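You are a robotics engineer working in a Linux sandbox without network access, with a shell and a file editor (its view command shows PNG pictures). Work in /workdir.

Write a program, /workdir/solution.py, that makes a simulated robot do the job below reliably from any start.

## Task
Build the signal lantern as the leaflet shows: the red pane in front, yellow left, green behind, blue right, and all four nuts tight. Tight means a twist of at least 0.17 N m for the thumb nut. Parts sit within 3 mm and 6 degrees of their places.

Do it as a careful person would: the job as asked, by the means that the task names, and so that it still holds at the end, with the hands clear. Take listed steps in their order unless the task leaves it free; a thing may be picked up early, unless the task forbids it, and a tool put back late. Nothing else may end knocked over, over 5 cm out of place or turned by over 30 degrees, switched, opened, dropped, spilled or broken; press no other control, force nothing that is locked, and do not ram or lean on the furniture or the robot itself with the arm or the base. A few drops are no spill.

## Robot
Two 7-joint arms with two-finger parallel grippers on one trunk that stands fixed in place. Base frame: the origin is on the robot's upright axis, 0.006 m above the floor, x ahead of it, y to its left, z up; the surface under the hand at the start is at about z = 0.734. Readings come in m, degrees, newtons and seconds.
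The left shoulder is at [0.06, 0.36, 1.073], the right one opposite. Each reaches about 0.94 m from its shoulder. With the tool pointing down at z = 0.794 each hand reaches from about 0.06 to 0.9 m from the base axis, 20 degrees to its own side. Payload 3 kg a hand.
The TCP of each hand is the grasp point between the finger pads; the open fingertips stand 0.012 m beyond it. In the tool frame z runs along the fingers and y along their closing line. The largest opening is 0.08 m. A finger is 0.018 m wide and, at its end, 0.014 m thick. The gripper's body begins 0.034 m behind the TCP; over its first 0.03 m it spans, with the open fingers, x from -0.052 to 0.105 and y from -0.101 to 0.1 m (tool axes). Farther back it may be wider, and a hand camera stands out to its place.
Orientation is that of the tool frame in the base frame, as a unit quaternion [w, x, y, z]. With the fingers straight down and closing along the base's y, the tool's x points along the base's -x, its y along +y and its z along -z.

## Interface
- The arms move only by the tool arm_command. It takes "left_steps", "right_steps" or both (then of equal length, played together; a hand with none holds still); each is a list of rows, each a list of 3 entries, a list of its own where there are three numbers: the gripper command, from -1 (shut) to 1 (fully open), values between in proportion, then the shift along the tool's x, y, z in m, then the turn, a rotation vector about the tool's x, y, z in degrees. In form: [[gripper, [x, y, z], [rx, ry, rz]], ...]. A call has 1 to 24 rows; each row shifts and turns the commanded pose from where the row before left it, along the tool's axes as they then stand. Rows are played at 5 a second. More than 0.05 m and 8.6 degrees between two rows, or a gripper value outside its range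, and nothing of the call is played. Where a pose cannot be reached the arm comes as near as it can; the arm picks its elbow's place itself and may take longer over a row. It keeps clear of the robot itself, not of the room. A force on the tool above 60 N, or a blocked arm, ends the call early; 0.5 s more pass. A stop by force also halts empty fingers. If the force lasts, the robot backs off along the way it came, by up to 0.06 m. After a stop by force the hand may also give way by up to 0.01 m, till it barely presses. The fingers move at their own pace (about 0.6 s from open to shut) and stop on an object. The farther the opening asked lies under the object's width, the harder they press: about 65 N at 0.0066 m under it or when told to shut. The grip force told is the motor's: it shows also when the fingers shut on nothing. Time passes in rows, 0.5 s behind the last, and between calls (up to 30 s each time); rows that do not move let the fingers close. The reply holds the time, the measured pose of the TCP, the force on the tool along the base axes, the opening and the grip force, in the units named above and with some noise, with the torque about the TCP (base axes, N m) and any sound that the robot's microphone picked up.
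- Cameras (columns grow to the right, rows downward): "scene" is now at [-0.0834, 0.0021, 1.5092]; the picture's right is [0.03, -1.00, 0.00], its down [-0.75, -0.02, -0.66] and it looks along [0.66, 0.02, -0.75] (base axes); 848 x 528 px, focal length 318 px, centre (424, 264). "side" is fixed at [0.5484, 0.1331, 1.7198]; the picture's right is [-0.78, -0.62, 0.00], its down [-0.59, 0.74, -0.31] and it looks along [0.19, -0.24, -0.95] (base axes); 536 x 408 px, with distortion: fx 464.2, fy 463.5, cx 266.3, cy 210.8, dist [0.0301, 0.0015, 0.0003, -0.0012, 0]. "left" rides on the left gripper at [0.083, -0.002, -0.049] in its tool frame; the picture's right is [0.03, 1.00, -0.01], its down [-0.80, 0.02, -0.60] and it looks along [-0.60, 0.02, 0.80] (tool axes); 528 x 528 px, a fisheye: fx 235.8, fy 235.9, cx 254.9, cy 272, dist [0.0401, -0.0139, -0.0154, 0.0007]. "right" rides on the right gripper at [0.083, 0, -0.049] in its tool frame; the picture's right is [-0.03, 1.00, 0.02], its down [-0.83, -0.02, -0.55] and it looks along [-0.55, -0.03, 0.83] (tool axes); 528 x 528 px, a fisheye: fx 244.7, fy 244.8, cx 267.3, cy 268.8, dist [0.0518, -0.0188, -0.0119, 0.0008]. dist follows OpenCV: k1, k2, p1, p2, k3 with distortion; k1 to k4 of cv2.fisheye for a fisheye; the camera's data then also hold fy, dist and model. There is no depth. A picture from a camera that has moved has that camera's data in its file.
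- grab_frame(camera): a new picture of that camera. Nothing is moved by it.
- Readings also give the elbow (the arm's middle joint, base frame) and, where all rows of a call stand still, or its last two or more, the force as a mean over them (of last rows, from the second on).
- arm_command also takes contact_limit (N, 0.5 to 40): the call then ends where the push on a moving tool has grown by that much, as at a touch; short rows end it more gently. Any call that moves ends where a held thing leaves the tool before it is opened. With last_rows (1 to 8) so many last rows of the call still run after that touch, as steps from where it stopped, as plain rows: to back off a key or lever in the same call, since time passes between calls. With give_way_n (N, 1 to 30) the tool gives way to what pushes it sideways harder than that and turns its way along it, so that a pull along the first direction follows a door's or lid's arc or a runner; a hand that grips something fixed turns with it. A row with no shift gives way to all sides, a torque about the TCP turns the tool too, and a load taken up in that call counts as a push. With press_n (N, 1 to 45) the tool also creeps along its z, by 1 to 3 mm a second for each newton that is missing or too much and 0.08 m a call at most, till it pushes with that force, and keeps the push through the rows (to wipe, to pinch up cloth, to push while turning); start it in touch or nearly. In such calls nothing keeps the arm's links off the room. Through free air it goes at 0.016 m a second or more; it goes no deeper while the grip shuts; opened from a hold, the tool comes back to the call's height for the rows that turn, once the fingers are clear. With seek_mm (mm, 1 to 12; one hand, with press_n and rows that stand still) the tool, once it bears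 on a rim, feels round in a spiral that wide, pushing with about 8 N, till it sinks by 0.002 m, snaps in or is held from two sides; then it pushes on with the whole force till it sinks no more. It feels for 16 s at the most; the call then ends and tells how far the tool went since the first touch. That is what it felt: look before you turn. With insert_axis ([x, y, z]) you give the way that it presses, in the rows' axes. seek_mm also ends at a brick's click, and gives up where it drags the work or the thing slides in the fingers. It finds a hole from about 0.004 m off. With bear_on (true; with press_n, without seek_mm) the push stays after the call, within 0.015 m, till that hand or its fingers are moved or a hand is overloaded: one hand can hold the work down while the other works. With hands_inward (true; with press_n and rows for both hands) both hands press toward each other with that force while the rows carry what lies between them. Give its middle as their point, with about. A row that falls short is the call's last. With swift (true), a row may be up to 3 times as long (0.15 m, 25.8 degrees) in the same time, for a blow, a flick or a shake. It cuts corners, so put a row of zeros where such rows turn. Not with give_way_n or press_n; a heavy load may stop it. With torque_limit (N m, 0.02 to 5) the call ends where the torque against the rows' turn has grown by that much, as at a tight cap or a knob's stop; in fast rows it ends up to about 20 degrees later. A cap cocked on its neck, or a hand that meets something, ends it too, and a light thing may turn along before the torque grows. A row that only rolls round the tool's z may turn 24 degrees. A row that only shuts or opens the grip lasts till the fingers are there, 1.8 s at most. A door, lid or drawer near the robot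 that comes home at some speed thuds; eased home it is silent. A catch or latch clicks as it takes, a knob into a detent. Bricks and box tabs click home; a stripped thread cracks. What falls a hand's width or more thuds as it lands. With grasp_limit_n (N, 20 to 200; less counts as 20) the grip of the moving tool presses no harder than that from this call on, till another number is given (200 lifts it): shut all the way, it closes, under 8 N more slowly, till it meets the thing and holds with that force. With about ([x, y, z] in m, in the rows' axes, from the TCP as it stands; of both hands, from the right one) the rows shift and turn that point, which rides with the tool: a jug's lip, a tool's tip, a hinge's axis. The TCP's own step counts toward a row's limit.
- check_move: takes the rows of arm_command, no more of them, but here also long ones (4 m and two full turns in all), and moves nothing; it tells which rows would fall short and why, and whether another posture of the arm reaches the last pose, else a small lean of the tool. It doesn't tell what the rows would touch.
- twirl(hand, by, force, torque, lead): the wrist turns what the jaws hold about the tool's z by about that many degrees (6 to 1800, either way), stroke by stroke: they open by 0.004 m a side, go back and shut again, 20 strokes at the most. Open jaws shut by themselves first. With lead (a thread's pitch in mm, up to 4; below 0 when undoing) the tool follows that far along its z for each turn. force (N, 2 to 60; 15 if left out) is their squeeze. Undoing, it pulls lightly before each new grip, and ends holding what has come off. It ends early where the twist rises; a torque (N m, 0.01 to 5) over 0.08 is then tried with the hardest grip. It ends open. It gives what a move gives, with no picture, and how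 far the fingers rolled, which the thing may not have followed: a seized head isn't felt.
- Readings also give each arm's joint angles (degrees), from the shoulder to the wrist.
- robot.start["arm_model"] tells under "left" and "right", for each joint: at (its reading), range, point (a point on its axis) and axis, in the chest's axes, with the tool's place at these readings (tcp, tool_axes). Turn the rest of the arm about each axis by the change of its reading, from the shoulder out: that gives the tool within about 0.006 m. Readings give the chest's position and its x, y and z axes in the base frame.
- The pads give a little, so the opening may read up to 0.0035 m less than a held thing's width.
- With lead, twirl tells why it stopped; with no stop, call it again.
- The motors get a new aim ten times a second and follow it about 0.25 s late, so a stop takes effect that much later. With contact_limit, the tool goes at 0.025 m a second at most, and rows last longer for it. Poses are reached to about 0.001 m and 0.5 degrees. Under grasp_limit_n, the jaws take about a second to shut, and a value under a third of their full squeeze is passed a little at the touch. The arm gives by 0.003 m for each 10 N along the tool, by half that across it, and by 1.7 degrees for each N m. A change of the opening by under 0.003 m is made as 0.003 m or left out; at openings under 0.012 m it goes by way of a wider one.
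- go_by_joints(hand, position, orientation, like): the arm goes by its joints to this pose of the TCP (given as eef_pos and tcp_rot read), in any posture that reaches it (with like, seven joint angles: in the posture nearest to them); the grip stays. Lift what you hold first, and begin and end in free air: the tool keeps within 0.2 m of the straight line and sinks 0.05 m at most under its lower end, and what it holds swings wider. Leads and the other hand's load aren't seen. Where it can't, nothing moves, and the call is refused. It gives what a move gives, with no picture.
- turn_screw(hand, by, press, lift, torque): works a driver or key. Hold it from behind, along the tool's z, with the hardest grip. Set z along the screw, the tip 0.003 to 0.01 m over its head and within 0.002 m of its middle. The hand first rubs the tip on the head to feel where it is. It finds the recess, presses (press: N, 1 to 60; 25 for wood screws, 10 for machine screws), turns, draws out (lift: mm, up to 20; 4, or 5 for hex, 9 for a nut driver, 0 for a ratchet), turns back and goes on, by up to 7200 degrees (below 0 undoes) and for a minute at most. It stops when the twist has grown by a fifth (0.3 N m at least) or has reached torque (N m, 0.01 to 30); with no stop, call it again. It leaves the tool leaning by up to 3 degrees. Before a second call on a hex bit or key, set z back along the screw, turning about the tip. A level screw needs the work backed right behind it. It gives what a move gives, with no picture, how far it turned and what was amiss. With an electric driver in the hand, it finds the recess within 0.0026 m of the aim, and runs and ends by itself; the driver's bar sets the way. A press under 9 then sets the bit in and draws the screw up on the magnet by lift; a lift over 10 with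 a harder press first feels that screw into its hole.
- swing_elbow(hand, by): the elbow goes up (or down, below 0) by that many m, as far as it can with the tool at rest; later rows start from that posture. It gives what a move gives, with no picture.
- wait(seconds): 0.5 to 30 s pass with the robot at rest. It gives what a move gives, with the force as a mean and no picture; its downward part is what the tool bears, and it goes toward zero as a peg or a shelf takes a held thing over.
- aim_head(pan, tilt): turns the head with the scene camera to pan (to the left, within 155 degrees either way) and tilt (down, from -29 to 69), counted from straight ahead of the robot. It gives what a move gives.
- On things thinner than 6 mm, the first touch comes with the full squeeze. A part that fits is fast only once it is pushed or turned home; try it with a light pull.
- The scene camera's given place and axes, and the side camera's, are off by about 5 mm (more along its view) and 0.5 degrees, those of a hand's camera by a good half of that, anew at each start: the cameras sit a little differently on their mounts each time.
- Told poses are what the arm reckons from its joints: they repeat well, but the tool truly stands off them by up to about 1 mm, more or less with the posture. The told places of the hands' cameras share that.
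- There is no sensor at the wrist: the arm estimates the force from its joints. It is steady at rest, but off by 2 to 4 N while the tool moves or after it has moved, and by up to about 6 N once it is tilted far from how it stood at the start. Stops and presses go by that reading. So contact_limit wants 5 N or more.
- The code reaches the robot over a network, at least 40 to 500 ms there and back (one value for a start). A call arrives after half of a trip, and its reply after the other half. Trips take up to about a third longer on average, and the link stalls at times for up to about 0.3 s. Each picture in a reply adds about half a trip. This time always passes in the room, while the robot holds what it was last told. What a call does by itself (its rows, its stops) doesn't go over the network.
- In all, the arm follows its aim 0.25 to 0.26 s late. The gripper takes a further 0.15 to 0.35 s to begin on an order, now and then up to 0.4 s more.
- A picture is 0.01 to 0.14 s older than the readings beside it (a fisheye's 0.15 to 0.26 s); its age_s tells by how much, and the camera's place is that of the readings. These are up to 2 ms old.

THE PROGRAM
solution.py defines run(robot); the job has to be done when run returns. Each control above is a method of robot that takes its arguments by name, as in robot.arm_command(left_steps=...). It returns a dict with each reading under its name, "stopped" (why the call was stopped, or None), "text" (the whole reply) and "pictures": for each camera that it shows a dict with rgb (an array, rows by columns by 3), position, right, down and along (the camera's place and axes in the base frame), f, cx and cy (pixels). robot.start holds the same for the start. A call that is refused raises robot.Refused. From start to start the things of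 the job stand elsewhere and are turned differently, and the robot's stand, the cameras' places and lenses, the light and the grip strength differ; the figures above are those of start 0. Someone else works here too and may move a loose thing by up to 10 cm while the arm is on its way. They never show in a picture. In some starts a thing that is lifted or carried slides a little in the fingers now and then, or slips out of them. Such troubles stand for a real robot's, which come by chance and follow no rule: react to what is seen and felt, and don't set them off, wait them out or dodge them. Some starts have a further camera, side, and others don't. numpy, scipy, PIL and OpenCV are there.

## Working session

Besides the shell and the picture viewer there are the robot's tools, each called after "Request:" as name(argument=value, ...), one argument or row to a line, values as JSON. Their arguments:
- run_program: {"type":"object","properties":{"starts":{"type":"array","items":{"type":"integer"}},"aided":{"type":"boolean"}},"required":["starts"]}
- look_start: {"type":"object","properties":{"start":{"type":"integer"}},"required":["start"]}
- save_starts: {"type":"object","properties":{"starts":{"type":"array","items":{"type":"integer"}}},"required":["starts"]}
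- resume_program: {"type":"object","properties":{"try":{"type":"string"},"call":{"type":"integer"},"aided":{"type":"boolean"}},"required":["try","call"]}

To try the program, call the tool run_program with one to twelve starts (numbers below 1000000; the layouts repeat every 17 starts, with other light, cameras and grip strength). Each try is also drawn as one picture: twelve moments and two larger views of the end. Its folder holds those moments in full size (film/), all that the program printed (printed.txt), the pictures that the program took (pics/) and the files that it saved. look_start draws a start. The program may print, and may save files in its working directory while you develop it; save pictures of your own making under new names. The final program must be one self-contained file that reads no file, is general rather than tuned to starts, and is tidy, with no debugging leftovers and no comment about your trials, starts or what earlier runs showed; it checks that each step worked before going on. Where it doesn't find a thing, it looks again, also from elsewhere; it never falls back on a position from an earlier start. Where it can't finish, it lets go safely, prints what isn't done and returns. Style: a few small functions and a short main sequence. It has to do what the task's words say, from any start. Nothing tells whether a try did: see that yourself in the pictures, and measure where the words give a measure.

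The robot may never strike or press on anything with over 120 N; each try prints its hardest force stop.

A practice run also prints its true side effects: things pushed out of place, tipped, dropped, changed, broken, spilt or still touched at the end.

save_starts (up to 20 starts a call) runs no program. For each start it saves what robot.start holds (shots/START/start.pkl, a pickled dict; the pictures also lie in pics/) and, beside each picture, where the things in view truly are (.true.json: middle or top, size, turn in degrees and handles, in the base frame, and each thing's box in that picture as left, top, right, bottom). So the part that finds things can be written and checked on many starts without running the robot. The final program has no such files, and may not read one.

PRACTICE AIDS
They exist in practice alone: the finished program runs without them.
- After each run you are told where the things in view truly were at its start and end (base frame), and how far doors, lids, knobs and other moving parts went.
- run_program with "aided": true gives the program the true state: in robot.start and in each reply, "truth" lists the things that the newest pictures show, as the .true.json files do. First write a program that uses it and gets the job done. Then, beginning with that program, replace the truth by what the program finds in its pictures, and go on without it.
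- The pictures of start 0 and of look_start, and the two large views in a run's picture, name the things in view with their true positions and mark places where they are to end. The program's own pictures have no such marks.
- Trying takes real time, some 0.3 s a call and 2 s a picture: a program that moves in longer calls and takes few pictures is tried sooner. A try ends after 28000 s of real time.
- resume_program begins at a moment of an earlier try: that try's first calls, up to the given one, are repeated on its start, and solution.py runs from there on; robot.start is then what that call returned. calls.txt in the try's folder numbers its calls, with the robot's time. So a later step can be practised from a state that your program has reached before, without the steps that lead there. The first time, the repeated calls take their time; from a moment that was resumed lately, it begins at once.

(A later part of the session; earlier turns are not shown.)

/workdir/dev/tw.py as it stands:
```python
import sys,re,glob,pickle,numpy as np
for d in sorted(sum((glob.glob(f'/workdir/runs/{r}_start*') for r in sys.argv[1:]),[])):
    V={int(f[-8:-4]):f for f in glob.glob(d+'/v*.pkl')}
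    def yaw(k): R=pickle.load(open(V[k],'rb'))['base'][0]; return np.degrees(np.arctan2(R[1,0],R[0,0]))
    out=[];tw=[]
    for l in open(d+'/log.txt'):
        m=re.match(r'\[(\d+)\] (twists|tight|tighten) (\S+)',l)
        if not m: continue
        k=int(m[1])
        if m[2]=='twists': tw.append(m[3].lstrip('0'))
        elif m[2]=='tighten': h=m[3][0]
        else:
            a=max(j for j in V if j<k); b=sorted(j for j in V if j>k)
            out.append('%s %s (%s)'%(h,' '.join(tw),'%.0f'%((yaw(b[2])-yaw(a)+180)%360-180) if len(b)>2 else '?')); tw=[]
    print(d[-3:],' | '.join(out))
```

```bash
cd /workdir && cat src/20_camera.py src/60_grips.py
```

```text
# ---------------------------------------------------------------- pictures

class View:
    """A picture, its lens and the pose of its camera."""

    def __init__(self, picture):
        self.rgb = picture["rgb"].astype(np.float32)
        self.focal = np.array([picture["f"], picture.get("fy", picture["f"])])
        self.centre = np.array([picture["cx"], picture["cy"]]) - 0.5
        self.fisheye = picture["dist"] if picture.get("model") == "fisheye" else None
        u, _, vt = np.linalg.svd(np.column_stack([picture[k] for k in ("right", "down", "along")]))
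        self.told = self.pose = Pose(u @ vt, picture["position"])
        self.screens = []  # the hands, which hide what is behind them
        self.tones = np.log(cv2.GaussianBlur(self.rgb, (0, 0), 0.8) + 10)

    def corrected(self, error):
        other = copy.copy(self)
        other.pose = self.told @ error
        return other

    def shifted(self, shift):
        return self.corrected(self.told.inverse() @ self.pose.moved(shift))

    def pixels(self, points):
        c = self.pose.inner(points)
        if self.fisheye is None:
            gain = 1 / np.maximum(c[..., 2], 1e-6)
        else:
            radius = np.hypot(c[..., 0], c[..., 1]) + 1e-12
            angle = np.minimum(np.arctan2(radius, c[..., 2]), 1.3)
            gain = angle * np.polyval([*self.fisheye[::-1], 1], angle ** 2) / radius
        return self.centre + self.focal * c[..., :2] * gain[..., None]

    def rays(self, pixels):
        xy = (np.asarray(pixels, float) - self.centre) / self.focal
        radius = norm(xy)
        angle = np.arctan(radius)
        if self.fisheye is not None:
            for _ in range(8):
                angle = radius / np.polyval([*self.fisheye[::-1], 1], np.minimum(angle, 1.3) ** 2)
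        rays = np.concatenate([unit(xy) * np.sin(angle)[..., None], np.cos(angle)[..., None]], -1)
        return rays @ self.pose.R.T

    def on_level(self, pixels, z):
        rays = self.rays(pixels)
        return self.pose.p + rays * (z - self.pose.p[2]) / np.minimum(rays[..., 2:], -0.05)

    def colours(self, pixels, image=None, how=cv2.INTER_LINEAR):
        """The picture's values at a 2D array of pixel places."""
        image = self.rgb if image is None else image
        return cv2.remap(image, pixels.astype(np.float32), None, how, borderMode=cv2.BORDER_REPLICATE)

    def balance(self, level):
        """Counts the tones from the table's, so that light and white balance drop out."""
        pixels = np.stack(np.meshgrid(*(np.arange(0, n, 8) for n in self.rgb.shape[1::-1])), -1).reshape(-1, 2)
        points = self.on_level(pixels, level)
        on_table = np.all((points[:, :2] > AREA[0]) & (points[:, :2] < AREA[1]), axis=1) & self.shows(points)
        tones = self.tones[pixels[on_table, 1], pixels[on_table, 0]]
        if len(tones) > 20:
            green = tones @ (-1, 1.5, -0.5)
            self.tones = self.tones - np.median(tones[green >= np.percentile(green, 25)], axis=0)

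    def tinted(self, points, tint):
        """Whether the picture has that tint at a 2D array of points."""
        red, green, blue = np.moveaxis(self.colours(self.pixels(points), self.tones), -1, 0)
        return TINTS[tint](green, red - green, blue - green)

    def shows(self, points, things=()):
        """Which points lie in the picture and behind neither a hand nor one of the things."""
        pixels = self.pixels(points)
        good = np.all((pixels > 5) & (pixels < np.array(self.rgb.shape[1::-1]) - 6), axis=-1)
        if self.fisheye is not None:
            good &= norm(pixels - self.centre) < 0.47 * self.rgb.shape[0]
        for thing in [*things, *self.screens]:
            if good.any():
                good[good] = ~thing.hides(points[good], self.pose.p)
        return good


class Shape:
    """A model in mm: solids that hide what is behind them, and edges that show in a picture.

    An edge's tone is the way in which the logarithm of the colour changes toward its inner side.
    Solids without a tone have no edges.
    """

    def __init__(self, spacing=2.0):
        self.spacing = spacing
        self.boxes, self.drums, self.flanks = [], [], []
        self.samples = np.zeros((0, 6, 3))  # place, direction, inward, tone and the two faces' normals

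    def _add(self, *columns):
        self.samples = np.concatenate([self.samples, np.stack(np.broadcast_arrays(*columns), 1)])

    def _between(self, a, b):
        count = max(1, int(norm(b - a) / self.spacing + 0.37))
        return a + np.outer((np.arange(count) + 1) / (count + 1), b - a)

    def _round(self, radius):
        angle = np.linspace(0, 2 * np.pi, max(16, int(6.3 * radius / self.spacing)), endpoint=False)
        return np.column_stack([np.cos(angle), np.sin(angle), 0 * angle])

    def box(self, x, y, half_x, half_y, low, high, tone=None, along=(0, 1, 2), trim=0.0):
        middle, half = np.array([x, y, (low + high) / 2]), np.array([half_x, half_y, (high - low) / 2])
        self.boxes.append((middle - half, middle + half))
        for axis, (i, j) in itertools.product(along if tone is not None else (), CORNERS):
            way, first, second = np.roll(np.eye(3), -axis, 0) * [[1], [i], [j]]
            centre, arm = middle + (first + second) * half, way * (half[axis] - trim)
            self._add(self._between(centre - arm, centre + arm), way, -first - second, tone, first, second)
        return self

    def drum(self, x, y, radius, low, high, tone=None, ends=(-1, 1)):
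        self.drums.append((x, y, radius, low, high))
        if tone is not None:
            self.flanks.append((self._between(np.array([x, y, low]), np.array([x, y, high])), radius, tone))
            self.rims(x, y, radius, low, high, tone, ends)
        return self

    def rims(self, x, y, radius, low, high, tone, ends=(-1, 1), wall=1):
        """The rims of a drum or, with wall = -1, of a hole."""
        out = self._round(radius)
        for end in ends:
            places = np.array([x, y, high if end > 0 else low]) + radius * out
            self._add(places, np.cross(UP, out), -end * UP - wall * out, tone, end * UP, wall * out)
        return self

    def spot(self, radius, z, tone):
        """A round mark about the axis."""
        out = self._round(radius)
        self._add(z * UP + radius * out, np.cross(UP, out), -out, tone, UP, -UP)
        return self

    def border(self, a, b, inward, tone, turns=(0,)):
        """A straight edge of a mark, repeated at those turns about z."""
        for R in map(about_z, turns):
            self._add(self._between(R @ a, R @ b), unit(R @ b - R @ a), R @ inward, tone, UP, -UP)
        return self

    def outline(self, eye):
        """Place, direction, inward and tone of the samples that are outlines or marks from eye."""
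        facing = np.einsum("nfk,nk->nf", self.samples[:, 4:], eye - self.samples[:, 0]) > 0
        parts = [self.samples[facing[:, 0] != facing[:, 1], :4]]
        for axis, radius, tone in self.flanks:
            offset = (eye - axis[0])[:2]
            spread = np.arccos(min(1.0, radius / (norm(offset) + 1e-9)))
            for angle in np.arctan2(offset[1], offset[0]) + np.array([-spread, spread]):
                out = np.array([np.cos(angle), np.sin(angle), 0])
                parts.append(np.stack(np.broadcast_arrays(axis + radius * out, UP, -out, tone), 1))
        return np.concatenate(parts).transpose(1, 0, 2)

    def hides(self, points, eye, margin):
        """Which lines of sight from eye to the points pass through a solid grown by margin."""
        way = points - eye
        way[np.abs(way) < 1e-9] = 1e-9
        hidden = np.zeros(len(points), bool)
        for low, high in np.array(self.boxes, float):
            a, b = (low - margin - eye) / way, (high + margin - eye) / way
            hidden |= np.maximum(np.minimum(a, b).max(1), 0) < np.minimum(np.maximum(a, b).min(1), 1)
        flat = (way[:, :2] ** 2).sum(1)
        for x, y, radius, low, high in self.drums:
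            offset = eye[:2] - (x, y)
            middle = -(way[:, :2] @ offset) / flat
            half = np.sqrt(np.maximum(middle ** 2 - (offset @ offset - (radius + margin) ** 2) / flat, 0))
            a, b = (low - margin - eye[2]) / way[:, 2], (high + margin - eye[2]) / way[:, 2]
            enter = np.maximum(np.maximum(middle - half, np.minimum(a, b)), 0)
            hidden |= enter < np.minimum(np.minimum(middle + half, np.maximum(a, b)), 1)
        return hidden

    def distance(self, points):
        """From each point to the nearest solid."""
        gaps = [norm(np.maximum(np.maximum(low - points, points - high), 0))
                for low, high in np.array(self.boxes, float)]
        for x, y, radius, low, high in self.drums:
            across = np.maximum(norm(points[:, :2] - (x, y)) - radius, 0)
            gaps.append(np.hypot(across, np.maximum(np.maximum(low - points[:, 2], points[:, 2] - high), 0)))
        return np.min(gaps, axis=0)

    def frame(self):
        """Points along all edges of the solids."""
        wires = Shape(6.0)
        for low, high in self.boxes:
            wires.box(*((low + high) / 2)[:2], *((high - low) / 2)[:2], low[2], high[2], STEEL, trim=-3)
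        for drum in self.drums:
            wires.rims(*drum, STEEL)
        return wires.samples[:, 0]


class Thing:
    """A shape at a pose; size is the length in m of one model mm."""

    def __init__(self, name, shape, pose, size=MM):
        self.name, self.shape, self.pose, self.size = name, shape, pose, size
        self.lead = 0.03  # by how much this way round is likelier than end for end

    def at(self, pose):
        return Thing(self.name, self.shape, pose, self.size)

    def point(self, local):
        return self.pose.outer(np.asarray(local, float) * self.size)

    def local(self, points):
        return self.pose.inner(points) / self.size

    def middle(self):
        return self.point((self.shape.frame.min(0) + self.shape.frame.max(0)) / 2)

    def bottom(self):
        return min(self.point(self.shape.frame)[:, 2].min(), self.pose.p[2])

    def stands(self):
        return self.pose.R[2, 2] > 0.7

    def is_plumb(self):
        return abs(self.pose.R[2, 2]) > 0.9999

    def flipped(self):
        """The thing turned end for end."""
        return self.at(self.pose @ Pose(turn((0, 180, 0)), 2 * self.pose.inner(self.middle())))

    def berth(self):
        """Level axes along the thing, on the plumb line through its middle."""
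        return Pose(about_z(yaw_of(self.pose.R)), self.middle() * FLAT + self.pose.p * UP)

    def hides(self, points, eye, margin=0.8):
        return self.shape.hides(self.local(points), self.local(eye), margin)

    def distance(self, points):
        return self.shape.distance(self.local(points)) * self.size

    def gap(self, others):
        """The least distance to any of the other things."""
        own = self.point(self.shape.frame)
        return min([min(other.distance(own).min(), self.distance(other.point(other.shape.frame)).min())
                    for other in others], default=1.0)


class Outline:
    """The samples of a thing's edges that a view can show, with their inward normals in the picture."""

    def __init__(self, view, thing, others):
        local, ways, inward, tone = thing.shape.outline(thing.local(view.pose.p))
        points = thing.point(local)
        pixels = view.pixels(points)
        along = view.pixels(thing.point(local + 0.1 * ways)) - pixels
        normal = unit(along[:, ::-1] * (1, -1))
        normal[((view.pixels(thing.point(local + 0.1 * inward)) - pixels) * normal).sum(1) < 0] *= -1
        length = norm(along) * 10 * thing.shape.spacing
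        own = ~thing.hides(points, view.pose.p, -0.05) & (length > 0.2)
        keep = own & view.shows(points, others)
        self.local, self.pixels, self.normal, self.tone = local[keep], pixels[keep], normal[keep], tone[keep]
        self.share = np.minimum(length[keep] / 3, 1)
        self.visible = keep.sum() / max(own.sum(), 1)


class Edges(Outline):
    """Where the picture shows those edges, searched within reach pixels of the model's."""

    def __init__(self, view, thing, others, reach):
        super().__init__(view, thing, others)
        self.offset, self.strength = self._search(view, reach) if len(self.local) else np.zeros((2, 0))
        self.found = self.pixels + self.offset[:, None] * self.normal
        self.weight = self.share * np.clip((self.strength - 3) / 15, 0, 1)

    def _search(self, view, reach):
        steps = np.arange(-reach - 3, reach + 3.1, 0.5)
        places = self.pixels[:, None] + steps[None, :, None] * self.normal[:, None]
        along = self.normal[:, None, ::-1] * (1, -1)
        profile = np.maximum(sum(view.colours(places + k * along, how=cv2.INTER_CUBIC) for k in (-1, 0, 1)) / 3, 0)
        change = ndimage.gaussian_filter1d(np.log(profile + 10), 1.5, axis=1, order=1)
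        level = profile.mean(axis=(1, 2), keepdims=True) + 10
        light = level / GAMMA * (profile / level) ** GAMMA  # a lens blurs light, not grey values
        slope = 2 * norm(ndimage.gaussian_filter1d(light, 1.2, axis=1, order=1))
        peak = (slope >= np.roll(slope, 1, 1)) & (slope > np.roll(slope, -1, 1)) & (np.abs(steps) <= reach)
        peak &= (change * self.tone[:, None]).sum(2) >= 0
        best = np.argmax(peak * slope * np.exp(-(steps / reach) ** 2), axis=1).clip(1, len(steps) - 2)
        rows = np.arange(len(best))
        before, top, after = (slope[rows, best + k] for k in (-1, 0, 1))
        between = 0.5 * (after - before) / np.maximum(2 * top - before - after, 1e-6)
        return steps[best] + 0.5 * between.clip(-1, 1), top * peak[rows, best]

    def misses(self, view, thing):
        return ((view.pixels(thing.point(self.local)) - self.found) * self.normal).sum(1)


def agreement(edges, within=1.0):
    """The part of the model's visible edges that the pictures bear out."""
    hit = sum((e.share * (e.strength > 6) * (np.abs(e.offset) < within)).sum() for e in edges)
    return hit / max(sum(e.share.sum() for e in edges), 5)


def fit(sightings, spread, reaches=(5, 3, 2, 1.5), start=None):
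    """The numbers x for which the (view, thing, others) of sightings(x) match their pictures best.

    spread is how far each number is expected to lie from zero. Also gives the edges found.
    """
    spread = np.asarray(spread, float)
    x = np.zeros(len(spread)) if start is None else np.array(start, float)
    for reach in reaches:
        edges = [Edges(*sighting, reach) for sighting in sightings(x)]

        def misses(values):
            return np.concatenate([e.misses(*s[:2]) for e, s in zip(edges, sightings(values))])

        now = misses(x)
        slopes = np.column_stack([(misses(x + 1e-3 * step) - now) / 1e-3 for step in np.diag(spread)])
        trust = np.concatenate([e.weight for e in edges])
        change = np.zeros(len(x))
        for width in np.geomspace(reach, 0.3 * reach, 8):
            weight = trust / (1 + ((now + slopes @ change) / width) ** 2) ** 2
            weighted = slopes.T * weight
            change = -np.linalg.solve(weighted @ slopes + np.eye(len(x)), weighted @ now + x / spread)
        x = x + change * spread
    return x, [Edges(*sighting, 2.5) for sighting in sightings(x)]


# ---------------------------------------------------------------- choosing a grip

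EASY = 7  # the effort up to which a move is made without looking for a detour


@dataclasses.dataclass
class Plan:
    """A way to take a part: stance is its pose in the grip against its pose at rest, grip the tool's against that."""

    effort: float = np.inf
    part: Thing = None
    goals: list = ()
    hand: Hand = None
    stance: Pose = None
    grip: Pose = None

    def __lt__(self, other):
        return self.effort < other.effort


def twins(pose, step):
    """The pose turned about its z in steps; a step of 0 stands for any turn."""
    return [pose @ Pose(about_z(yaw)) for yaw in range(0, 360, step or 15)]


def likest(poses, pose):
    return min(poses, key=lambda other: norm(turn_of(other.R.T @ pose.R)))


def open_width(part, room):
    return KINDS[part.name].width * part.size + 2 * room


def clear_width(part):
    """The opening with which the fingers come down beside a part, and leave it again."""
    return open_width(part, (8 + 2.5 * KINDS[part.name].play * part.is_plumb()) * MM)


def grips(part, slant):
    """(cost, lean of the part, tool pose in the part's frame) for the ways to hold it, the plainest first."""
    kind = KINDS[part.name]
    yaws = range(0, kind.same, kind.repeat) if kind.same else (0,)
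    leans = range(-kind.play, kind.play + 1, 3) if part.is_plumb() else (0,)
    options = itertools.product(yaws, range(-slant, slant + 1, 8), leans, kind.sides)
    return sorted([(yaw / 60 + abs(pitch) / 10 + abs(lean) / 2 + abs(x) / 12, Pose(turn((lean, 0, 0))),
                    Pose(pointing_down(yaw, pitch), np.array([x, 0, kind.hold + abs(pitch) / 20]) * part.size))
                   for yaw, pitch, lean, x in options], key=FIRST)


def turning_grips(part):
    """The same for a fallen part: from all round, and with as much lean as it rocks back from when set down."""
    kind, middle = KINDS[part.name], part.local(part.middle())[2]
    options = []
    for lean, pitch in itertools.product(sorted({0, -kind.rock, kind.rock}, key=abs), range(-176, 177, 8)):
        pivot = Pose(None, (middle + (kind.hold - 7 - middle) * np.sign(116 - abs(pitch))) * part.size * UP)
        options.append((abs(lean) / 9, pivot @ Pose(turn((0, lean, 0))) @ pivot.inverse(),
                        pivot @ Pose(pointing_down(0, pitch)) @ Pose(None, -9 * MM * UP)))
    return options


def strain(hand, tool, rise):
    """How awkward that pose of the tool is for the arm; infinite if it cannot get there from rise above."""
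    if abs(tool.R[2, 0]) > 0.84 or not hand.reaches(tool) or not hand.reaches(tool.raised(rise)):
        return np.inf
    slope = 8 * (1 + tool.R[2, 2]) ** 2 + 4 * abs(tool.R[2, 1] * tool.R[2, 2])
    failures = sum(norm(pose.p - tool.p) < 0.02 and norm(turn_of(pose.R.T @ tool.R)) < 30 for pose in hand.blocked)
    return slope + 2 * failures + (hand.heading(tool)[1] / 120) ** 2 + max(0, 0.03 - hand.spare(tool)) / 0.015


def crowding(bench, hand, pose, opening, others):
    """How close the gripper and the wrist come to the other things; infinite if they are blocked."""
    body, wrist = hand.body(pose, opening), hand.wrist(pose)
    points = body.point(body.shape.frame)
    if np.any(bench.inside(points[points[:, 2] < bench.level + 0.7 * MM]) > -0.01):
        return np.inf
    gap = body.gap([thing for thing in others if thing.distance(pose.p[None])[0] < 0.17])
    gap = min(gap, *(thing.distance(wrist).min() - 0.055 for thing in others))
    return max(0, 0.012 - gap) / 0.003 if gap > 2 * MM else np.inf


def easiest(bench, hand, part, grip, poses, rise):
    """(effort, pose) for that pose of the part, or twin of it, in which it is held most easily by the grip."""
    options = [(strain(hand, twin @ grip, rise), twin) for pose in poses for twin in twins(pose, KINDS[part.name].same)]
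    opening, others = clear_width(part), bench.things(but=part)
    best = (np.inf, None)
    for cost, pose in sorted(options, key=FIRST):
        if cost < best[0]:
            cost += max(crowding(bench, hand, (pose @ grip).raised(z), opening, others) for z in (0, 0.045))
        if cost < best[0] and hand.gets_to(pose @ grip):
            best = (cost, pose)
    return best


def easiest_goal(bench, hand, part, grip, goals):
    return easiest(bench, hand, part, grip, goals, (KINDS[part.name].entry + 25) * part.size)


def plan_grip(bench, part, goals, options):
    """The easiest way to take the part to one of the goals by one of the grips."""
    ends = [part.pose] if part.stands() or KINDS[part.name].ends else [part.pose, part.flipped().pose]
    best = Plan()
    for (cost, lean, grip), hand in itertools.product(options, bench.hands):
        if cost < best.effort - 0.3:
            taking, twin = easiest(bench, hand, part, lean @ grip, ends, 0.03)
            if cost + taking < best.effort - 0.3:
                effort = cost + taking + easiest_goal(bench, hand, part, grip, goals)[0]
                best = min(best, Plan(effort, part, goals, hand, part.pose.inverse() @ twin @ lean, grip))
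    DBG('plan', part.name, round(best.effort, 1), round(tilt_of(part.pose.R)), '->', round(tilt_of(goals[0].R)), round(goals[0].p[2] - bench.level, 3))
    return best


def free_spots(bench, part, tilt=0, reserved=()):
    """For each hand a pose of the part, turned about its x, on a roomy spot of the table."""
    spots = grid((0.42, -0.46), (0.7, 0.47), 0.02, bench.level + 5 * MM).reshape(-1, 3)
    gaps = [bench.inside(spots), *(thing.distance(spots) for thing in [*bench.things(but=part), *reserved])]
    room, rest = np.min(gaps, axis=0).clip(max=0.14), bench.model(part.name, tilt, bench.level).pose
    best = {hand: spots[np.argmax(room - 0.1 * norm(spots[:, :2] - (0.55, 0.2 * hand.sign)))] for hand in bench.hands}
    return [Pose(about_z(90 - 135 * hand.sign), spot * FLAT) @ rest for hand, spot in best.items()]


def plan_righting(bench, part):
    return plan_grip(bench, part, free_spots(bench, part), turning_grips(part))


def righting_spots(bench, part):
    """Poses of the part on its side, on the free spots, from which it can be stood up with ease."""
    def effort(pose):
        future, laid = copy.copy(bench), part.at(pose)
        future.replace(part, laid)
        return plan_righting(future, laid).effort

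    poses = [spot.moved(degrees=yaw * UP) for spot in free_spots(bench, part, 90) for yaw in range(0, 360, 60)]
    return [pose for pose in poses if effort(pose) < EASY - 1]


def plan_move(bench, part):
    """The next move of a loose part: into the lantern if a grip suits that, or else to a free spot."""
    if part.stands() or part.name in PANES:
        plan = plan_grip(bench, part, bench.goals(part.name), grips(part, KINDS[part.name].slant))
    else:
        plan = plan_righting(bench, part)
    if plan.effort < EASY or part.name in PANES:
        return plan
    goals = free_spots(bench, part) if part.stands() else righting_spots(bench, part)
    if not goals or plan.hand and any(norm((goal.p - part.pose.p) * FLAT) < 0.03 for goal in goals):
        return plan
    detour = plan_grip(bench, part, goals, grips(part, 48) if part.stands() else turning_grips(part))
    return min(plan, dataclasses.replace(detour, effort=detour.effort + 3))


def building_site(bench):
    """Where to slide the base so that both hands can work on it, and the light parts that lie in the way."""
    base, others = bench.base, bench.things(but=bench.base)
    spots = np.concatenate([[base.pose.p], grid((0.46, -0.2), (0.72, 0.21), 0.01, bench.level).reshape(-1, 3)])
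    plate = base.point(grid((-PLATE, -PLATE), (PLATE + 1, PLATE + 1), PLATE / 3, 2).reshape(-1, 3))
    track = np.linspace(0, spots - spots[0], 9)[1:, :, None] + plate
    gaps = np.array([thing.distance(track.reshape(-1, 3)).reshape(track.shape[:3]).min(-1) for thing in others])
    way = norm(spots - spots[0])
    light = np.array([thing.name in ("roof", "candle", "nut") for thing in others])
    blocking = ((gaps.min(1) < 0.01) | light[:, None] & (gaps[:, -1] < 0.028)) & (way > 0)
    room = np.where(blocking, 1, gaps[:, -1]).min(0)
    spare = np.array([min(hand.spare(Pose(pointing_down(0), p + 0.24 * UP)) for hand in bench.hands) for p in spots])
    cramped, stretched = np.maximum(0.07 - room, 0) / 0.03, np.maximum(0.11 - spare, 0) / 0.015
    best = np.argmin(cramped ** 2 + stretched ** 2 + way / 0.2 + (way > 0) + np.where(light, 5, 1000) @ blocking)
    return spots[best], list(itertools.compress(others, blocking[:, best]))


def route(start, goal, toll, stride=0.02):
    """Poses by which an oblong thing slides from start to the goal, or as near to it as it can get."""
    def left(pose):
        return np.abs([*(goal.p - pose.p)[:2] / stride, wrap(yaw_of(goal.R.T @ pose.R), 180) / 15])

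    steps = np.vstack([np.eye(3, dtype=int), -np.eye(3, dtype=int)])
    queue, tried, trails = [(0, 0, (0, 0, 0))], {(0, 0, 0)}, {(0, 0, 0): [start]}
    while queue and len(tried) < 4000:
        _, spent, last = heapq.heappop(queue)
        if left(trails[last][-1]).max() <= 0.6:
            break
        for node in set(map(tuple, steps + last)) - tried:
            tried.add(node)
            pose = start.moved(stride * FLAT * node, 15 * UP * node)
            cost = spent + 1 + toll(pose)
            if cost < np.inf:
                trails[node] = trails[last] + [pose]
                heapq.heappush(queue, (cost + 2 * left(pose).sum() + norm(left(pose)), cost, node))
    return min(trails.values(), key=lambda trail: left(trail[-1]).sum())[1:]
```

```bash
cd /workdir && python3 dev/tw.py 045; cat rs.sh; cat mk.sh; ls dev; ls runs | tail -30; ls runs/045_start627 | head -20
```

```text
601 r .0 .01 .0 -0.02 .0 .02 .2 .25 .42 (0) | r .0 .01 .01 .0 -0.01 -0.01 .37 (-0) | l .01 -0.04 -0.03 -0.04 .0 -0.01 .0 .0 -0.02 .01 -0.01 .0 .44 (0) | l .51 (?)
615 r .33 (-0) | l -0.02 -0.01 .0 -0.02 .0 -0.01 .15 .48 (-0) | l .41 (-0) | r .46 (?)
627 l .19 .28 .21 .33 (-18) | r .29 .25 (-11) | r .14 .29 .16 .05 .18 .14 .36 (-10) | l .17 .16 -0.04 .17 .28 .32 (?)
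698 l .29 .39 (-1) | r .18 .23 .37 (-0) | l .29 .35 (-1) | r .14 .38 (?)
699 r .0 .01 -0.04 -0.01 -0.01 .0 -0.03 .01 .01 -0.02 -0.01 .0 .24 .3 (-2) | l .33 (-1) | r .0 .01 .01 .0 -0.01 .01 .02 .02 -0.01 -0.01 -0.02 -0.03 .04 .33 (-1) | l .11 .24 .28 (?)
701 l .0 .02 .01 .07 .01 .0 .0 .0 .12 .0 .02 -0.01 .01 -0.02 -0.03 .03 -0.01 -0.02 .0 -0.02 -0.02 -0.02 .02 -0.06 -0.01 -0.02 .0 .01 -0.03 .07 .21 .36 (-0) | l -0.01 .0 .01 -0.01 -0.01 .13 .0 .01 -0.02 .01 -0.01 .0 -0.03 -0.01 .03 -0.03 -0.02 .0 -0.01 -0.03 .06 .0 .0 -0.01 -0.03 -0.01 .01 .05 .08 .07 .21 .29 (-1) | r .33 (-1) | r .35 (?)
704 l -0.12 .52 (-0) | r .23 .12 .07 .32 (0) | r .27 .3 (0) | l -0.01 .1 .33 (?)
706 r .28 .13 .37 (0) | l .19 .14 .32 (-0) | r .32 (-0) | l .44 (?)
709 l .04 .14 .32 (0) | r -0.01 .0 .0 -0.01 -0.01 -0.01 -0.03 .0 -0.01 -0.02 .02 -0.02 -0.02 -0.02 .0 -0.01 -0.01 -0.01 .26 .38 (-0) | l .14 .23 .35 (-0) | r -0.01 -0.01 -0.01 -0.01 -0.01 -0.01 .15 .07 .44 (?)
710 r .56 (-0) | r .04 .01 -0.01 -0.02 -0.02 -0.02 .11 .45 (0) | l .42 (0) | l .0 .47 (?)
711 r .12 .16 .44 (-0) | r .34 (-0) | l -0.01 .0 -0.01 .0 .0 -0.01 .36 (-0) | l .02 .05 .01 -0.01 -0.03 -0.01 .01 -0.02 -0.01 .0 .07 -0.01 .0 -0.02 .01 -0.03 .02 -0.04 .36 (?)
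713 l .05 .05 .0 .22 .27 .31 (-0) | l .19 .46 (0) | r .42 (0) | r .06 .2 .28 .43 (?)
#!/bin/bash
cd /workdir; python3 dev/embed.py $1 $2 > /tmp/embed.py; ./mk.sh /tmp/embed.py $3
#!/bin/bash
# development build: sources plus logging
cd /workdir; cat src/[1-5]*.py dev/dbg.py src/[6-9]*.py $@ > solution.py; python3 -m py_compile solution.py && echo built
cal9.pkl
d1.py
d2.py
dbg.py
e1.py
e2.py
ed.py
embed.py
fake.py
fake2.py
fake3.py
final.py
fk.sh
grasps.py
ins.py
lay.py
lg.sh
lib0.py
m.py
mont.py
n1.py
n2.py
n3.py
old_steps.py
rooms.pkl
show.py
strokes.py
t1.py
t10.py
t11.py
t12.py
t13.py
t14.py
t15.py
t16.py
t17.py
t18.py
t19.py
t2.py
t20.py
t21.py
t22.py
t23.py
t24.py
t25.py
t26.py
t27.py
t28.py
t29.py
t3.py
t30.py
t31.py
t32.py
t4.py
t5.py
t6.py
t7.py
t8.py
t9.py
tw.py
x1.py
x2.py
x3.py
x4.py
x5.py
x6.py
x7.py
x8.py
041_start627
042_start608
042_start615
042_start627
043_start608
043_start615
043_start627
044_start608
044_start612
044_start615
045_start601
045_start615
045_start627
045_start698
045_start699
045_start701
045_start704
045_start706
045_start709
045_start710
045_start711
045_start713
drops0.pkl
drops1.pkl
drops11.pkl
drops15.pkl
drops3.pkl
drops4.pkl
drops8.pkl
drops9.pkl
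calls.txt
film
film.png
log.txt
pics
printed.txt
solution.py
v0006.pkl
v0010.pkl
v0016.pkl
v0020.pkl
v0024.pkl
v0028.pkl
v0033.pkl
v0037.pkl
v0044.pkl
v0048.pkl
v0052.pkl
v0056.pkl
v0062.pkl
```

```bash
cd /workdir && grep -n -E "tighten|twists|tight |TROUBLE|take nut|spot roof" runs/045_start627/log.txt | cut -c1-220 | tail -70
```

```text
259:[378] TROUBLE the right hand was stopped: stopped in row 4 (right hand): the held thing left the tool; the commanded pose is now the measured one
304:[462] spot roof [0.926] [-0.719  0.439  0.   ] 
333:[495] take nut left -2 0.0 0.2066 lean 0.0 0.0
358:[528] tighten left 54 -54 31.9431
404:[579] twists 0.19 -0.03
406:[582] twists 0.28 0.02
408:[585] twists 0.21 0.01
410:[588] twists 0.33 -0.06
411:[588] tight 2052
414:[595] spot roof [0.371 0.794] [-15.966 -12.038  -0.001] 
418:[595] take nut left 5 0.0 0.2762 lean 0.0 0.0
447:[632] tighten right 54 -54 40.2949
493:[686] twists 0.29 0.11
495:[689] twists 0.25 0.12
496:[689] tight 2052
498:[696] spot roof [0.87] [13.263  2.169  0.   ] 
501:[696] take nut left 49 0.0 0.1633 lean 0.0 0.0
507:[715] TROUBLE the left hand was stopped: stopped in row 5 (left hand): the held thing left the tool; the commanded pose is now the measured one
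515:[756] spot roof [0.852] [0.104 0.176 0.   ] 
528:[756] take nut left -35 0.0 0.1691 lean 0.0 0.0
532:[760] take nut left -5 8.0 0.2745 lean 0.0 0.0
557:[796] tighten right 54 -54 -68.9093
606:[851] twists 0.14 0.1
608:[854] twists 0.29 0.2
610:[857] twists 0.16 0.02
612:[860] twists 0.05 0.1
614:[863] twists 0.18 0.09
616:[866] twists 0.14 0.05
618:[867] TROUBLE the nut is not on its stud
624:[909] spot roof [0.297 0.724] [  9.791 -20.023  -0.   ] 
626:[909] tighten right 54 -54 -31.4679
634:[925] twists 0.36 0.07
635:[925] tight 0
638:[932] spot roof [0.774 0.776] [ 9.727 -7.949  0.   ] 
704:[1135] take nut left -5 26.0 0.2117 lean 18.0 0.0063
725:[1184] take nut left -132 48.0 0.3482 lean 18.0 -0.0037
736:[1210] take nut right -4 0.0 0.0601 lean 0.0 0.0
751:[1242] TROUBLE the right hand was stopped: stopped in row 3 (right hand): the force on the tool passed its limit at 67 N (the readings are from after the stop); the commanded pose is now the measured one
757:[1281] spot roof [0.786 0.786] [-0.114  0.234  0.   ] 
766:[1298] TROUBLE the right hand was stopped: stopped in row 3 (right hand): the force on the tool passed its limit at 68 N (the readings are from after the stop); the commanded pose is now the measured one
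771:[1337] spot roof [0.81] [-0.212  0.101  0.   ] 
780:[1354] TROUBLE the right hand was stopped: stopped in row 2 (right hand): the force on the tool passed its limit at 70 N (the readings are from after the stop); the commanded pose is now the measured one
782:[1391] spot roof [0.805] [-0.108 -0.001  0.   ] 
791:[1408] TROUBLE the right hand was stopped: stopped in row 3 (right hand): the force on the tool passed its limit at 71 N (the readings are from after the stop); the commanded pose is now the measured one
800:[1451] spot roof [0.779 0.779] [-0.487 -0.326  0.   ] 
803:[1451] tighten left 54 -54 -67.1757
813:[1467] twists 0.17 0.06
815:[1470] twists 0.16 -0.01
817:[1473] twists -0.04 -0.01
819:[1476] twists 0.17 0.0
821:[1479] twists 0.28 -0.15
823:[1482] twists 0.32 -0.09
824:[1482] tight 108
827:[1489] spot roof [0.372 0.742] [-9.149 10.743  0.   ] 
```

```bash
cd /workdir && cp -r src /tmp/src_f && cat dev/ed.py && cat dev/dbg.py && cat dev/fk.sh && cat dev/embed.py && sed -n 1,200p dev/fake.py
```

```text
import re
def sub(f,a,b):
    f='/workdir/'+f; s=open(f).read(); assert s.count(a)==1,(f,a,s.count(a)); open(f,'w').write(s.replace(a,b))
def func(f,name,new):
    """replace a top-level function (or delete it if new is empty)"""
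    f='/workdir/'+f; s=open(f).read()
    m=re.search(r'^def %s\(.*?(?=^def |^class |^# ---|^@|\Z)'%name,s,re.S|re.M); assert m,name
    open(f,'w').write(s[:m.start()]+(new.strip('\n')+'\n\n\n' if new else '')+s[m.end():])
def meth(f,name,new):
    f='/workdir/'+f; s=open(f).read()
    m=re.search(r'^    def %s\(.*?\n(?=\n    def |\n    @|\n\n|\n?\Z)'%name,s,re.S|re.M); assert m,name
    open(f,'w').write(s[:m.start()]+(new.strip('\n')+'\n' if new else '')+s[m.end()+(0 if new else 1):])
import pickle, time
np.set_printoptions(precision=3, suppress=True, linewidth=220)
_LOG = open('log.txt', 'w')
_STATE = {'n': 0, 'views': [], 'calls': 0, 'bench': None, 'robot': None, 'snaps': {}}
def DBG(*a, level=1):
    if level < 9:
        print('[%d]' % _STATE['calls'], *[round(float(v), 4) if isinstance(v, (float, np.floating)) else (np.array(v) if isinstance(v, list) else v) for v in a], file=_LOG, flush=True)
class _Spy:
    def __init__(s, robot): s._r = robot; s.start = robot.start; s.Refused = robot.Refused
    def __getattr__(s, name):
        f = getattr(s._r, name)
        def call(**kw):
            _STATE['calls'] += 1
            r = f(**kw)
            if name == 'grab_frame':
                _STATE['pic'] = r
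                _STATE['truth'] = (r.get('truth') or []) + (_STATE.get('truth', []) if _STATE.get('last') == _STATE['calls'] - 1 else []); _STATE['last'] = _STATE['calls']
            elif name == 'check_move':
                if 'fall short' in r['text']: DBG('   . check', r['text'][r['text'].find('('):][:90])
            elif name != 'wait':
                side = kw.get('hand') or ('left' if 'left_steps' in kw else 'right')
                opts = {k: v for k, v in kw.items() if not k.endswith('steps')}
                extra = [l for l in r['text'].split('\n') if not l.startswith(('t:', 'left_', 'right_', 'chest', 'head pan', 'stops so far', 'left joints', 'right joints'))]
                if opts or extra or r['stopped']:
                    DBG('   .', name, side, opts, 'p', np.array(r[side + '_eef_pos']) * 1000, 'F', r[side + '_ft_force'], 'T', r[side + '_ft_torque'], 'w', r[side + '_opening'], r[side + '_grip_force'], 'j3', r[side + '_joint angles'][2], ' | '.join(extra).replace('the force on the tool changed by as much as was asked; the commanded pose now lies on the row\'s line, as far along as the tool got', 'TOUCH'))
            return r
        return call
_look = Hand.look
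def _spy_look(self):
    v = _look(self); r = _STATE['pic']; b = _STATE['bench']
    P = lambda p: (p.R, p.p)
    rec = dict(pic=r['pictures'][self.side], side=self.side, tool=P(self.pose), opening=self.opening, error=P(self.camera_error), truth=r.get('truth'),
               held=self.held and (self.held.name, P(self.held.pose)), call=_STATE['calls'])
    if b is not None:
        rec.update(level=b.level, size=b.size, base=b.base and P(b.base.pose), loose=[(t.name, P(t.pose)) for t in b.loose], fixed=[(P(t.pose), t.shape.boxes) for t in b.fixed], rim=b.rim and b.rim.points[b.rim.vertices],
                   fitted=[(t.name, P(t.pose)) for t in b.fitted], hands=[dict(error=P(h.camera_error), camera=h.camera, width=h.width, aim=P(h.aim), held=h.held and (h.held.name, P(h.held.pose))) for h in b.hands])
    rec['pic'] = {k: x for k, x in rec['pic'].items() if k != 'rgb'}
    rec['png'] = cv2.imencode('.png', r['pictures'][self.side]['rgb'])[1]
    pickle.dump(rec, open('v%04d.pkl' % _STATE['calls'], 'wb'))
    return v
Hand.look = _spy_look
_init = Bench.__init__
def _spy_init(self, robot):
    _init(self, robot if isinstance(robot, _Spy) else _Spy(robot)); _STATE['bench'] = self
Bench.__init__ = _spy_init
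def TRUTH(thing):
    T = _STATE.get('truth') or []
    c = thing.point((0, 0, {'base': 64, 'roof': 36.15, 'candle': 26.45, 'post': 50.5, 'nut': 7.15}.get(thing.name, 49.5)))
    T = sorted([t for t in T if thing.name in t['name'] and 'rack' not in t['name']], key=lambda t: norm(c - t['centre']))
    return 'vs truth %s yaw %.1f/%s tilt %.1f/%s' % (((c - T[0]['centre']) * 1000).round(1), yaw_of(thing.pose.R), T[0]['yaw'], tilt_of(thing.pose.R), T[0]['tilt']) if T else ''
#!/bin/bash
# fk.sh "list1" "list2"
cd /workdir; python3 dev/fake.py $1 > /tmp/f1 2>&1 & python3 dev/fake.py $2 > /tmp/f2 2>&1; wait; cat /tmp/f1 /tmp/f2 | grep -v '^The lantern' | sed -E 's/ T[lr]108//g; s/\| .*calls,//'
import sys,pickle,base64,glob
run,call=sys.argv[1],int(sys.argv[2])
f=max(f for f in glob.glob(f'/workdir/runs/{run}/v*.pkl') if int(f[-8:-4])<=call)
r=pickle.load(open(f,'rb'))
for k in ('pic','png','truth'): r.pop(k)
print('_REC=%r'%base64.b64encode(pickle.dumps(r)))
print('''
def RESTORE(robot):
    import base64
    r=pickle.loads(base64.b64decode(_REC)); s=r['size']; robot=_Spy(robot)
    mk=lambda n,p:Thing(n.strip(),KINDS[n.strip()].shape,Pose(*p),s)
    b=Bench.__new__(Bench); b.level,b.size=r['level'],s; b.base=r['base'] and mk('base',r['base'])
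    b.loose,b.fitted=([mk(*x) for x in r[k]] for k in ('loose','fitted')); b.fixed=[Thing('leaflet',Shape(),Pose(*p)) for p,_ in r['fixed']]; b.fixed[0].shape.boxes=r['fixed'][0][1]; b.tight=[]; b.checked=len(b.fitted)
    b.rim=ConvexHull(r['rim']); b.hands=[]
    b.__dict__.update(r.get('more',{}))
    now=robot.wait(seconds=0.5)
    for side,h in zip(('left','right'),r['hands']):
        H=Hand.__new__(Hand); H.robot,H.side,H.sign=robot,side,1 if side=='left' else -1
        H.shoulder=np.array([.06,.36*H.sign,1.073]); H.read(now); H.aim=H.pose; H.width=h['width']; H.blocked=[]
        H.camera_error=Pose(*h['error']); H.camera=h['camera']; H.held=h['held'] and mk(*h['held']); b.hands.append(H)
    _STATE['bench']=b
    return b
''')
# kinematic dry run of the planning on all layouts
exec(open('/workdir/dev/lay.py').read())
LOG=[]
def DBG(*a,level=1):
    if a[0]=='take': LOG.append('%s/%s%s%s%s'%(a[1][:2],a[2][0],'' if abs(a[4])<1 else '%.0f'%a[4],'L%.0f'%a[7] if a[7]>1 else '','X' if a[8] else ''))
    if a[0]=='draw': LOG.append('DRAW%s %.1f %.3f %s'%a[1:])
    if a[0] in('set down',): LOG.append('SET')
    if a[0]=='site': LOG.append('site(%.2f,%.2f)'%tuple(a[1][:2]))
    if a[0]=='tighten': LOG.append('T%s%d'%(a[1][0],a[2]-a[3]))
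    if a[0]=='TROUBLE': LOG.append(str(a[1])); raise KeyError(a[1])
class Fake:
    class Refused(Exception): pass
    def __init__(s,st): s.start=st; s.P={k:Pose(rot_of(st[k+'_tcp_rot']),st[k+'_eef_pos']) for k in('left','right')}; s.w={'left':.08,'right':.08}; s.hard=False; s.turned=0; s.t=0; s.n=0; s.B=None
    def reply(s,stopped=None):
        r={'stopped':stopped}
        for k,P in s.P.items():
            q=Rotation.from_matrix(P.R).as_quat(); r.update({k+'_tcp_rot':[q[3],*q[:3]],k+'_eef_pos':P.p,k+'_ft_torque':[0,0,.5*s.hard*(s.w[k]<.025)],k+'_opening':s.w[k],k+'_joint angles':[0]*7})
        return r
    def check_move(s,**kw): assert len(list(kw.values())[0])<=24; s.checks=getattr(s,'checks',0)+1; return {'text':'ok'}
    def wait(s,seconds): return s.reply()
    def arm_command(s,**kw):
        k='left' if 'left_steps' in kw else 'right'; rows=kw[k+'_steps']; assert 0<len(rows)<=24; s.n+=1; s.t+=.8
        h=s.B.hands[k=='right']; o=s.B.other(h)
        for g,d,r in rows:
            assert norm(np.array(d))<=.05 and (norm(np.array(r))<=8.6 or (not any(d) and not any(r[:2]) and abs(r[2])<=24)) and -1<=g<=1,(g,d,r)
            s.P[k]=s.P[k]@Pose(turn(r),d); s.w[k]=max((g+1)*.04,open_width(h.held,0) if h.held else 0); s.t+=max(.2,norm(np.array(d))/.025*('contact_limit' in kw))
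            if norm(np.array(d))>.012 or (norm(np.array(r))>4 and s.P[k].p[2]>s.B.level+.16):
                body=h.body(s.P[k],s.w[k]); T=s.B.things()+[o.body(o.pose,o.opening)]
                for t in T:
                    if t.distance(s.P[k].p[None])[0]<.2:
                        g1=body.gap([t]); g2=h.held.at(s.P[k]@h.held.pose).gap([t]) if h.held else 1
                        if min(g1,g2)<(.02 if t.name=='hand' else .006): LOG.append('NEAR:%s %.0f/%.0f'%(t.name,g1*1000,g2*1000))
        if 'grasp_limit_n' in kw: s.hard=kw['grasp_limit_n']==200
        if 'torque_limit' in kw:
            s.turned+=sum(r[2][2] for r in rows)
            if s.turned>2100: s.turned=0; return s.reply('torque')
        return s.reply()
grips_it=lambda h,p:True; sight=lambda b,h:[]; see_play=lambda b,v:None; spot=lambda b,p,*a:p; is_fitted=lambda *a:True; find_lantern=lambda *a:None
Bench.look=lambda b,h:None
def lower(hand,home): hand.feel(hand.aim.raised(home-hand.aim.p[2]),.02)
_take=take
def take(b,plan):
    if plan.effort>4: LOG.append('(%.1f)'%plan.effort)
    return _take(b,plan)
for s in map(int,sys.argv[1:]):
    st=pickle.load(open(f'shots/{s}/start.pkl','rb')); T=truth(s); b=[t for t in T if 'base' in t['name']][0]; R=Fake(st); LOG.clear(); t0=time.time()
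    def survey(B,attempt):
        R.B=layout(s,B)
    Bench.survey=survey
    try: run(R)
    except KeyError: pass
    print(s,' '.join(LOG),'| %.0fs sim, %d calls, %.0fs cpu %d checks'%(R.t,R.n,time.time()-t0,getattr(R,'checks',0)),flush=True)
```

```bash
cd /workdir && grep -n -E "site|draw|TROUBLE|spot base|spot roof" runs/045_start711/log.txt | cut -c1-200 | head -40; grep -n -E "tighten" runs/045_start627/log.txt | head -2; awk '{print}' runs/045_start627/calls.txt | sed -n '1,3p' | cut -c1-200; grep -n -E " 52[0-9]\.[0-9]" runs/045_start627/calls.txt | cut -c1-140 | head -20
```

```text
33:[57] site [0.47 0.13 0.75] [0.763 0.021 0.75 ] ['roof' 'nut']
36:[63] spot roof [0.909] [-0.924  0.084  0.   ] 
44:[77] site [0.47 0.13 0.75] [0.763 0.021 0.75 ] ['nut']
55:[100] site [0.47 0.13 0.75] [0.763 0.021 0.75 ] []
56:[100] draw left -11.9844 0.0313 [-0.293  0.109  0.   ]
64:[115] spot base [0.91] [ 0.457 -0.133  0.   ] 
65:[115] site [0.473 0.132 0.75 ] [0.473 0.132 0.75 ] []
234:[355] TROUBLE the right hand was stopped: stopped in row 4 (right hand): the held thing left the tool; the commanded pose is now the measured one
242:[398] spot base [0.827] [ 0.484 -0.938  0.   ] 
347:[518] spot roof [0.917] [-1.048  1.247  0.   ] 
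467:[664] spot roof [0.77 0.77] [ 0.264 -0.383  0.   ] 
554:[772] spot roof [0.888] [ 0.254 -1.157  0.   ] 
566:[787] TROUBLE the left hand was stopped: stopped in row 8 (left hand): the held thing left the tool; the commanded pose is now the measured one
568:[826] spot roof [0.835] [0.25  0.005 0.   ] 
679:[948] spot roof [0.772 0.772] [ 0.243 -0.509 -0.001] 
793:[1322] TROUBLE the left hand was stopped: stopped in row 21 (left hand): the held thing left the tool; the commanded pose is now the measured one
801:[1362] spot roof [0.788 0.788] [ 0.485 -0.387  0.   ] 
925:[1713] TROUBLE no hand can get at the nut
935:[1758] spot roof [0.784 0.784] [-0.006 -0.016 -0.   ] 
989:[1920] TROUBLE no hand can get at the nut
997:[1960] spot roof [0.772 0.772] [ 0.082  0.    -0.   ] 
1048:[2122] TROUBLE no hand can get at the nut
1053:[2161] spot roof [0.776 0.777] [ 0.018  0.039 -0.   ] 
1192:[2358] spot roof [0.79 0.79] [0.216 0.29  0.   ] 
358:[528] tighten left 54 -54 31.9431
447:[632] tighten right 54 -54 40.2949
1 3.4 s arm_command
2 4.3 s arm_command
3 6.5 s arm_command
329:329 520.1 s arm_command
330:330 521.3 s arm_command
331:331 522.5 s arm_command
332:332 524.2 s arm_command
333:333 526.0 s arm_command
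334:334 527.2 s arm_command
335:335 529.0 s arm_command
```

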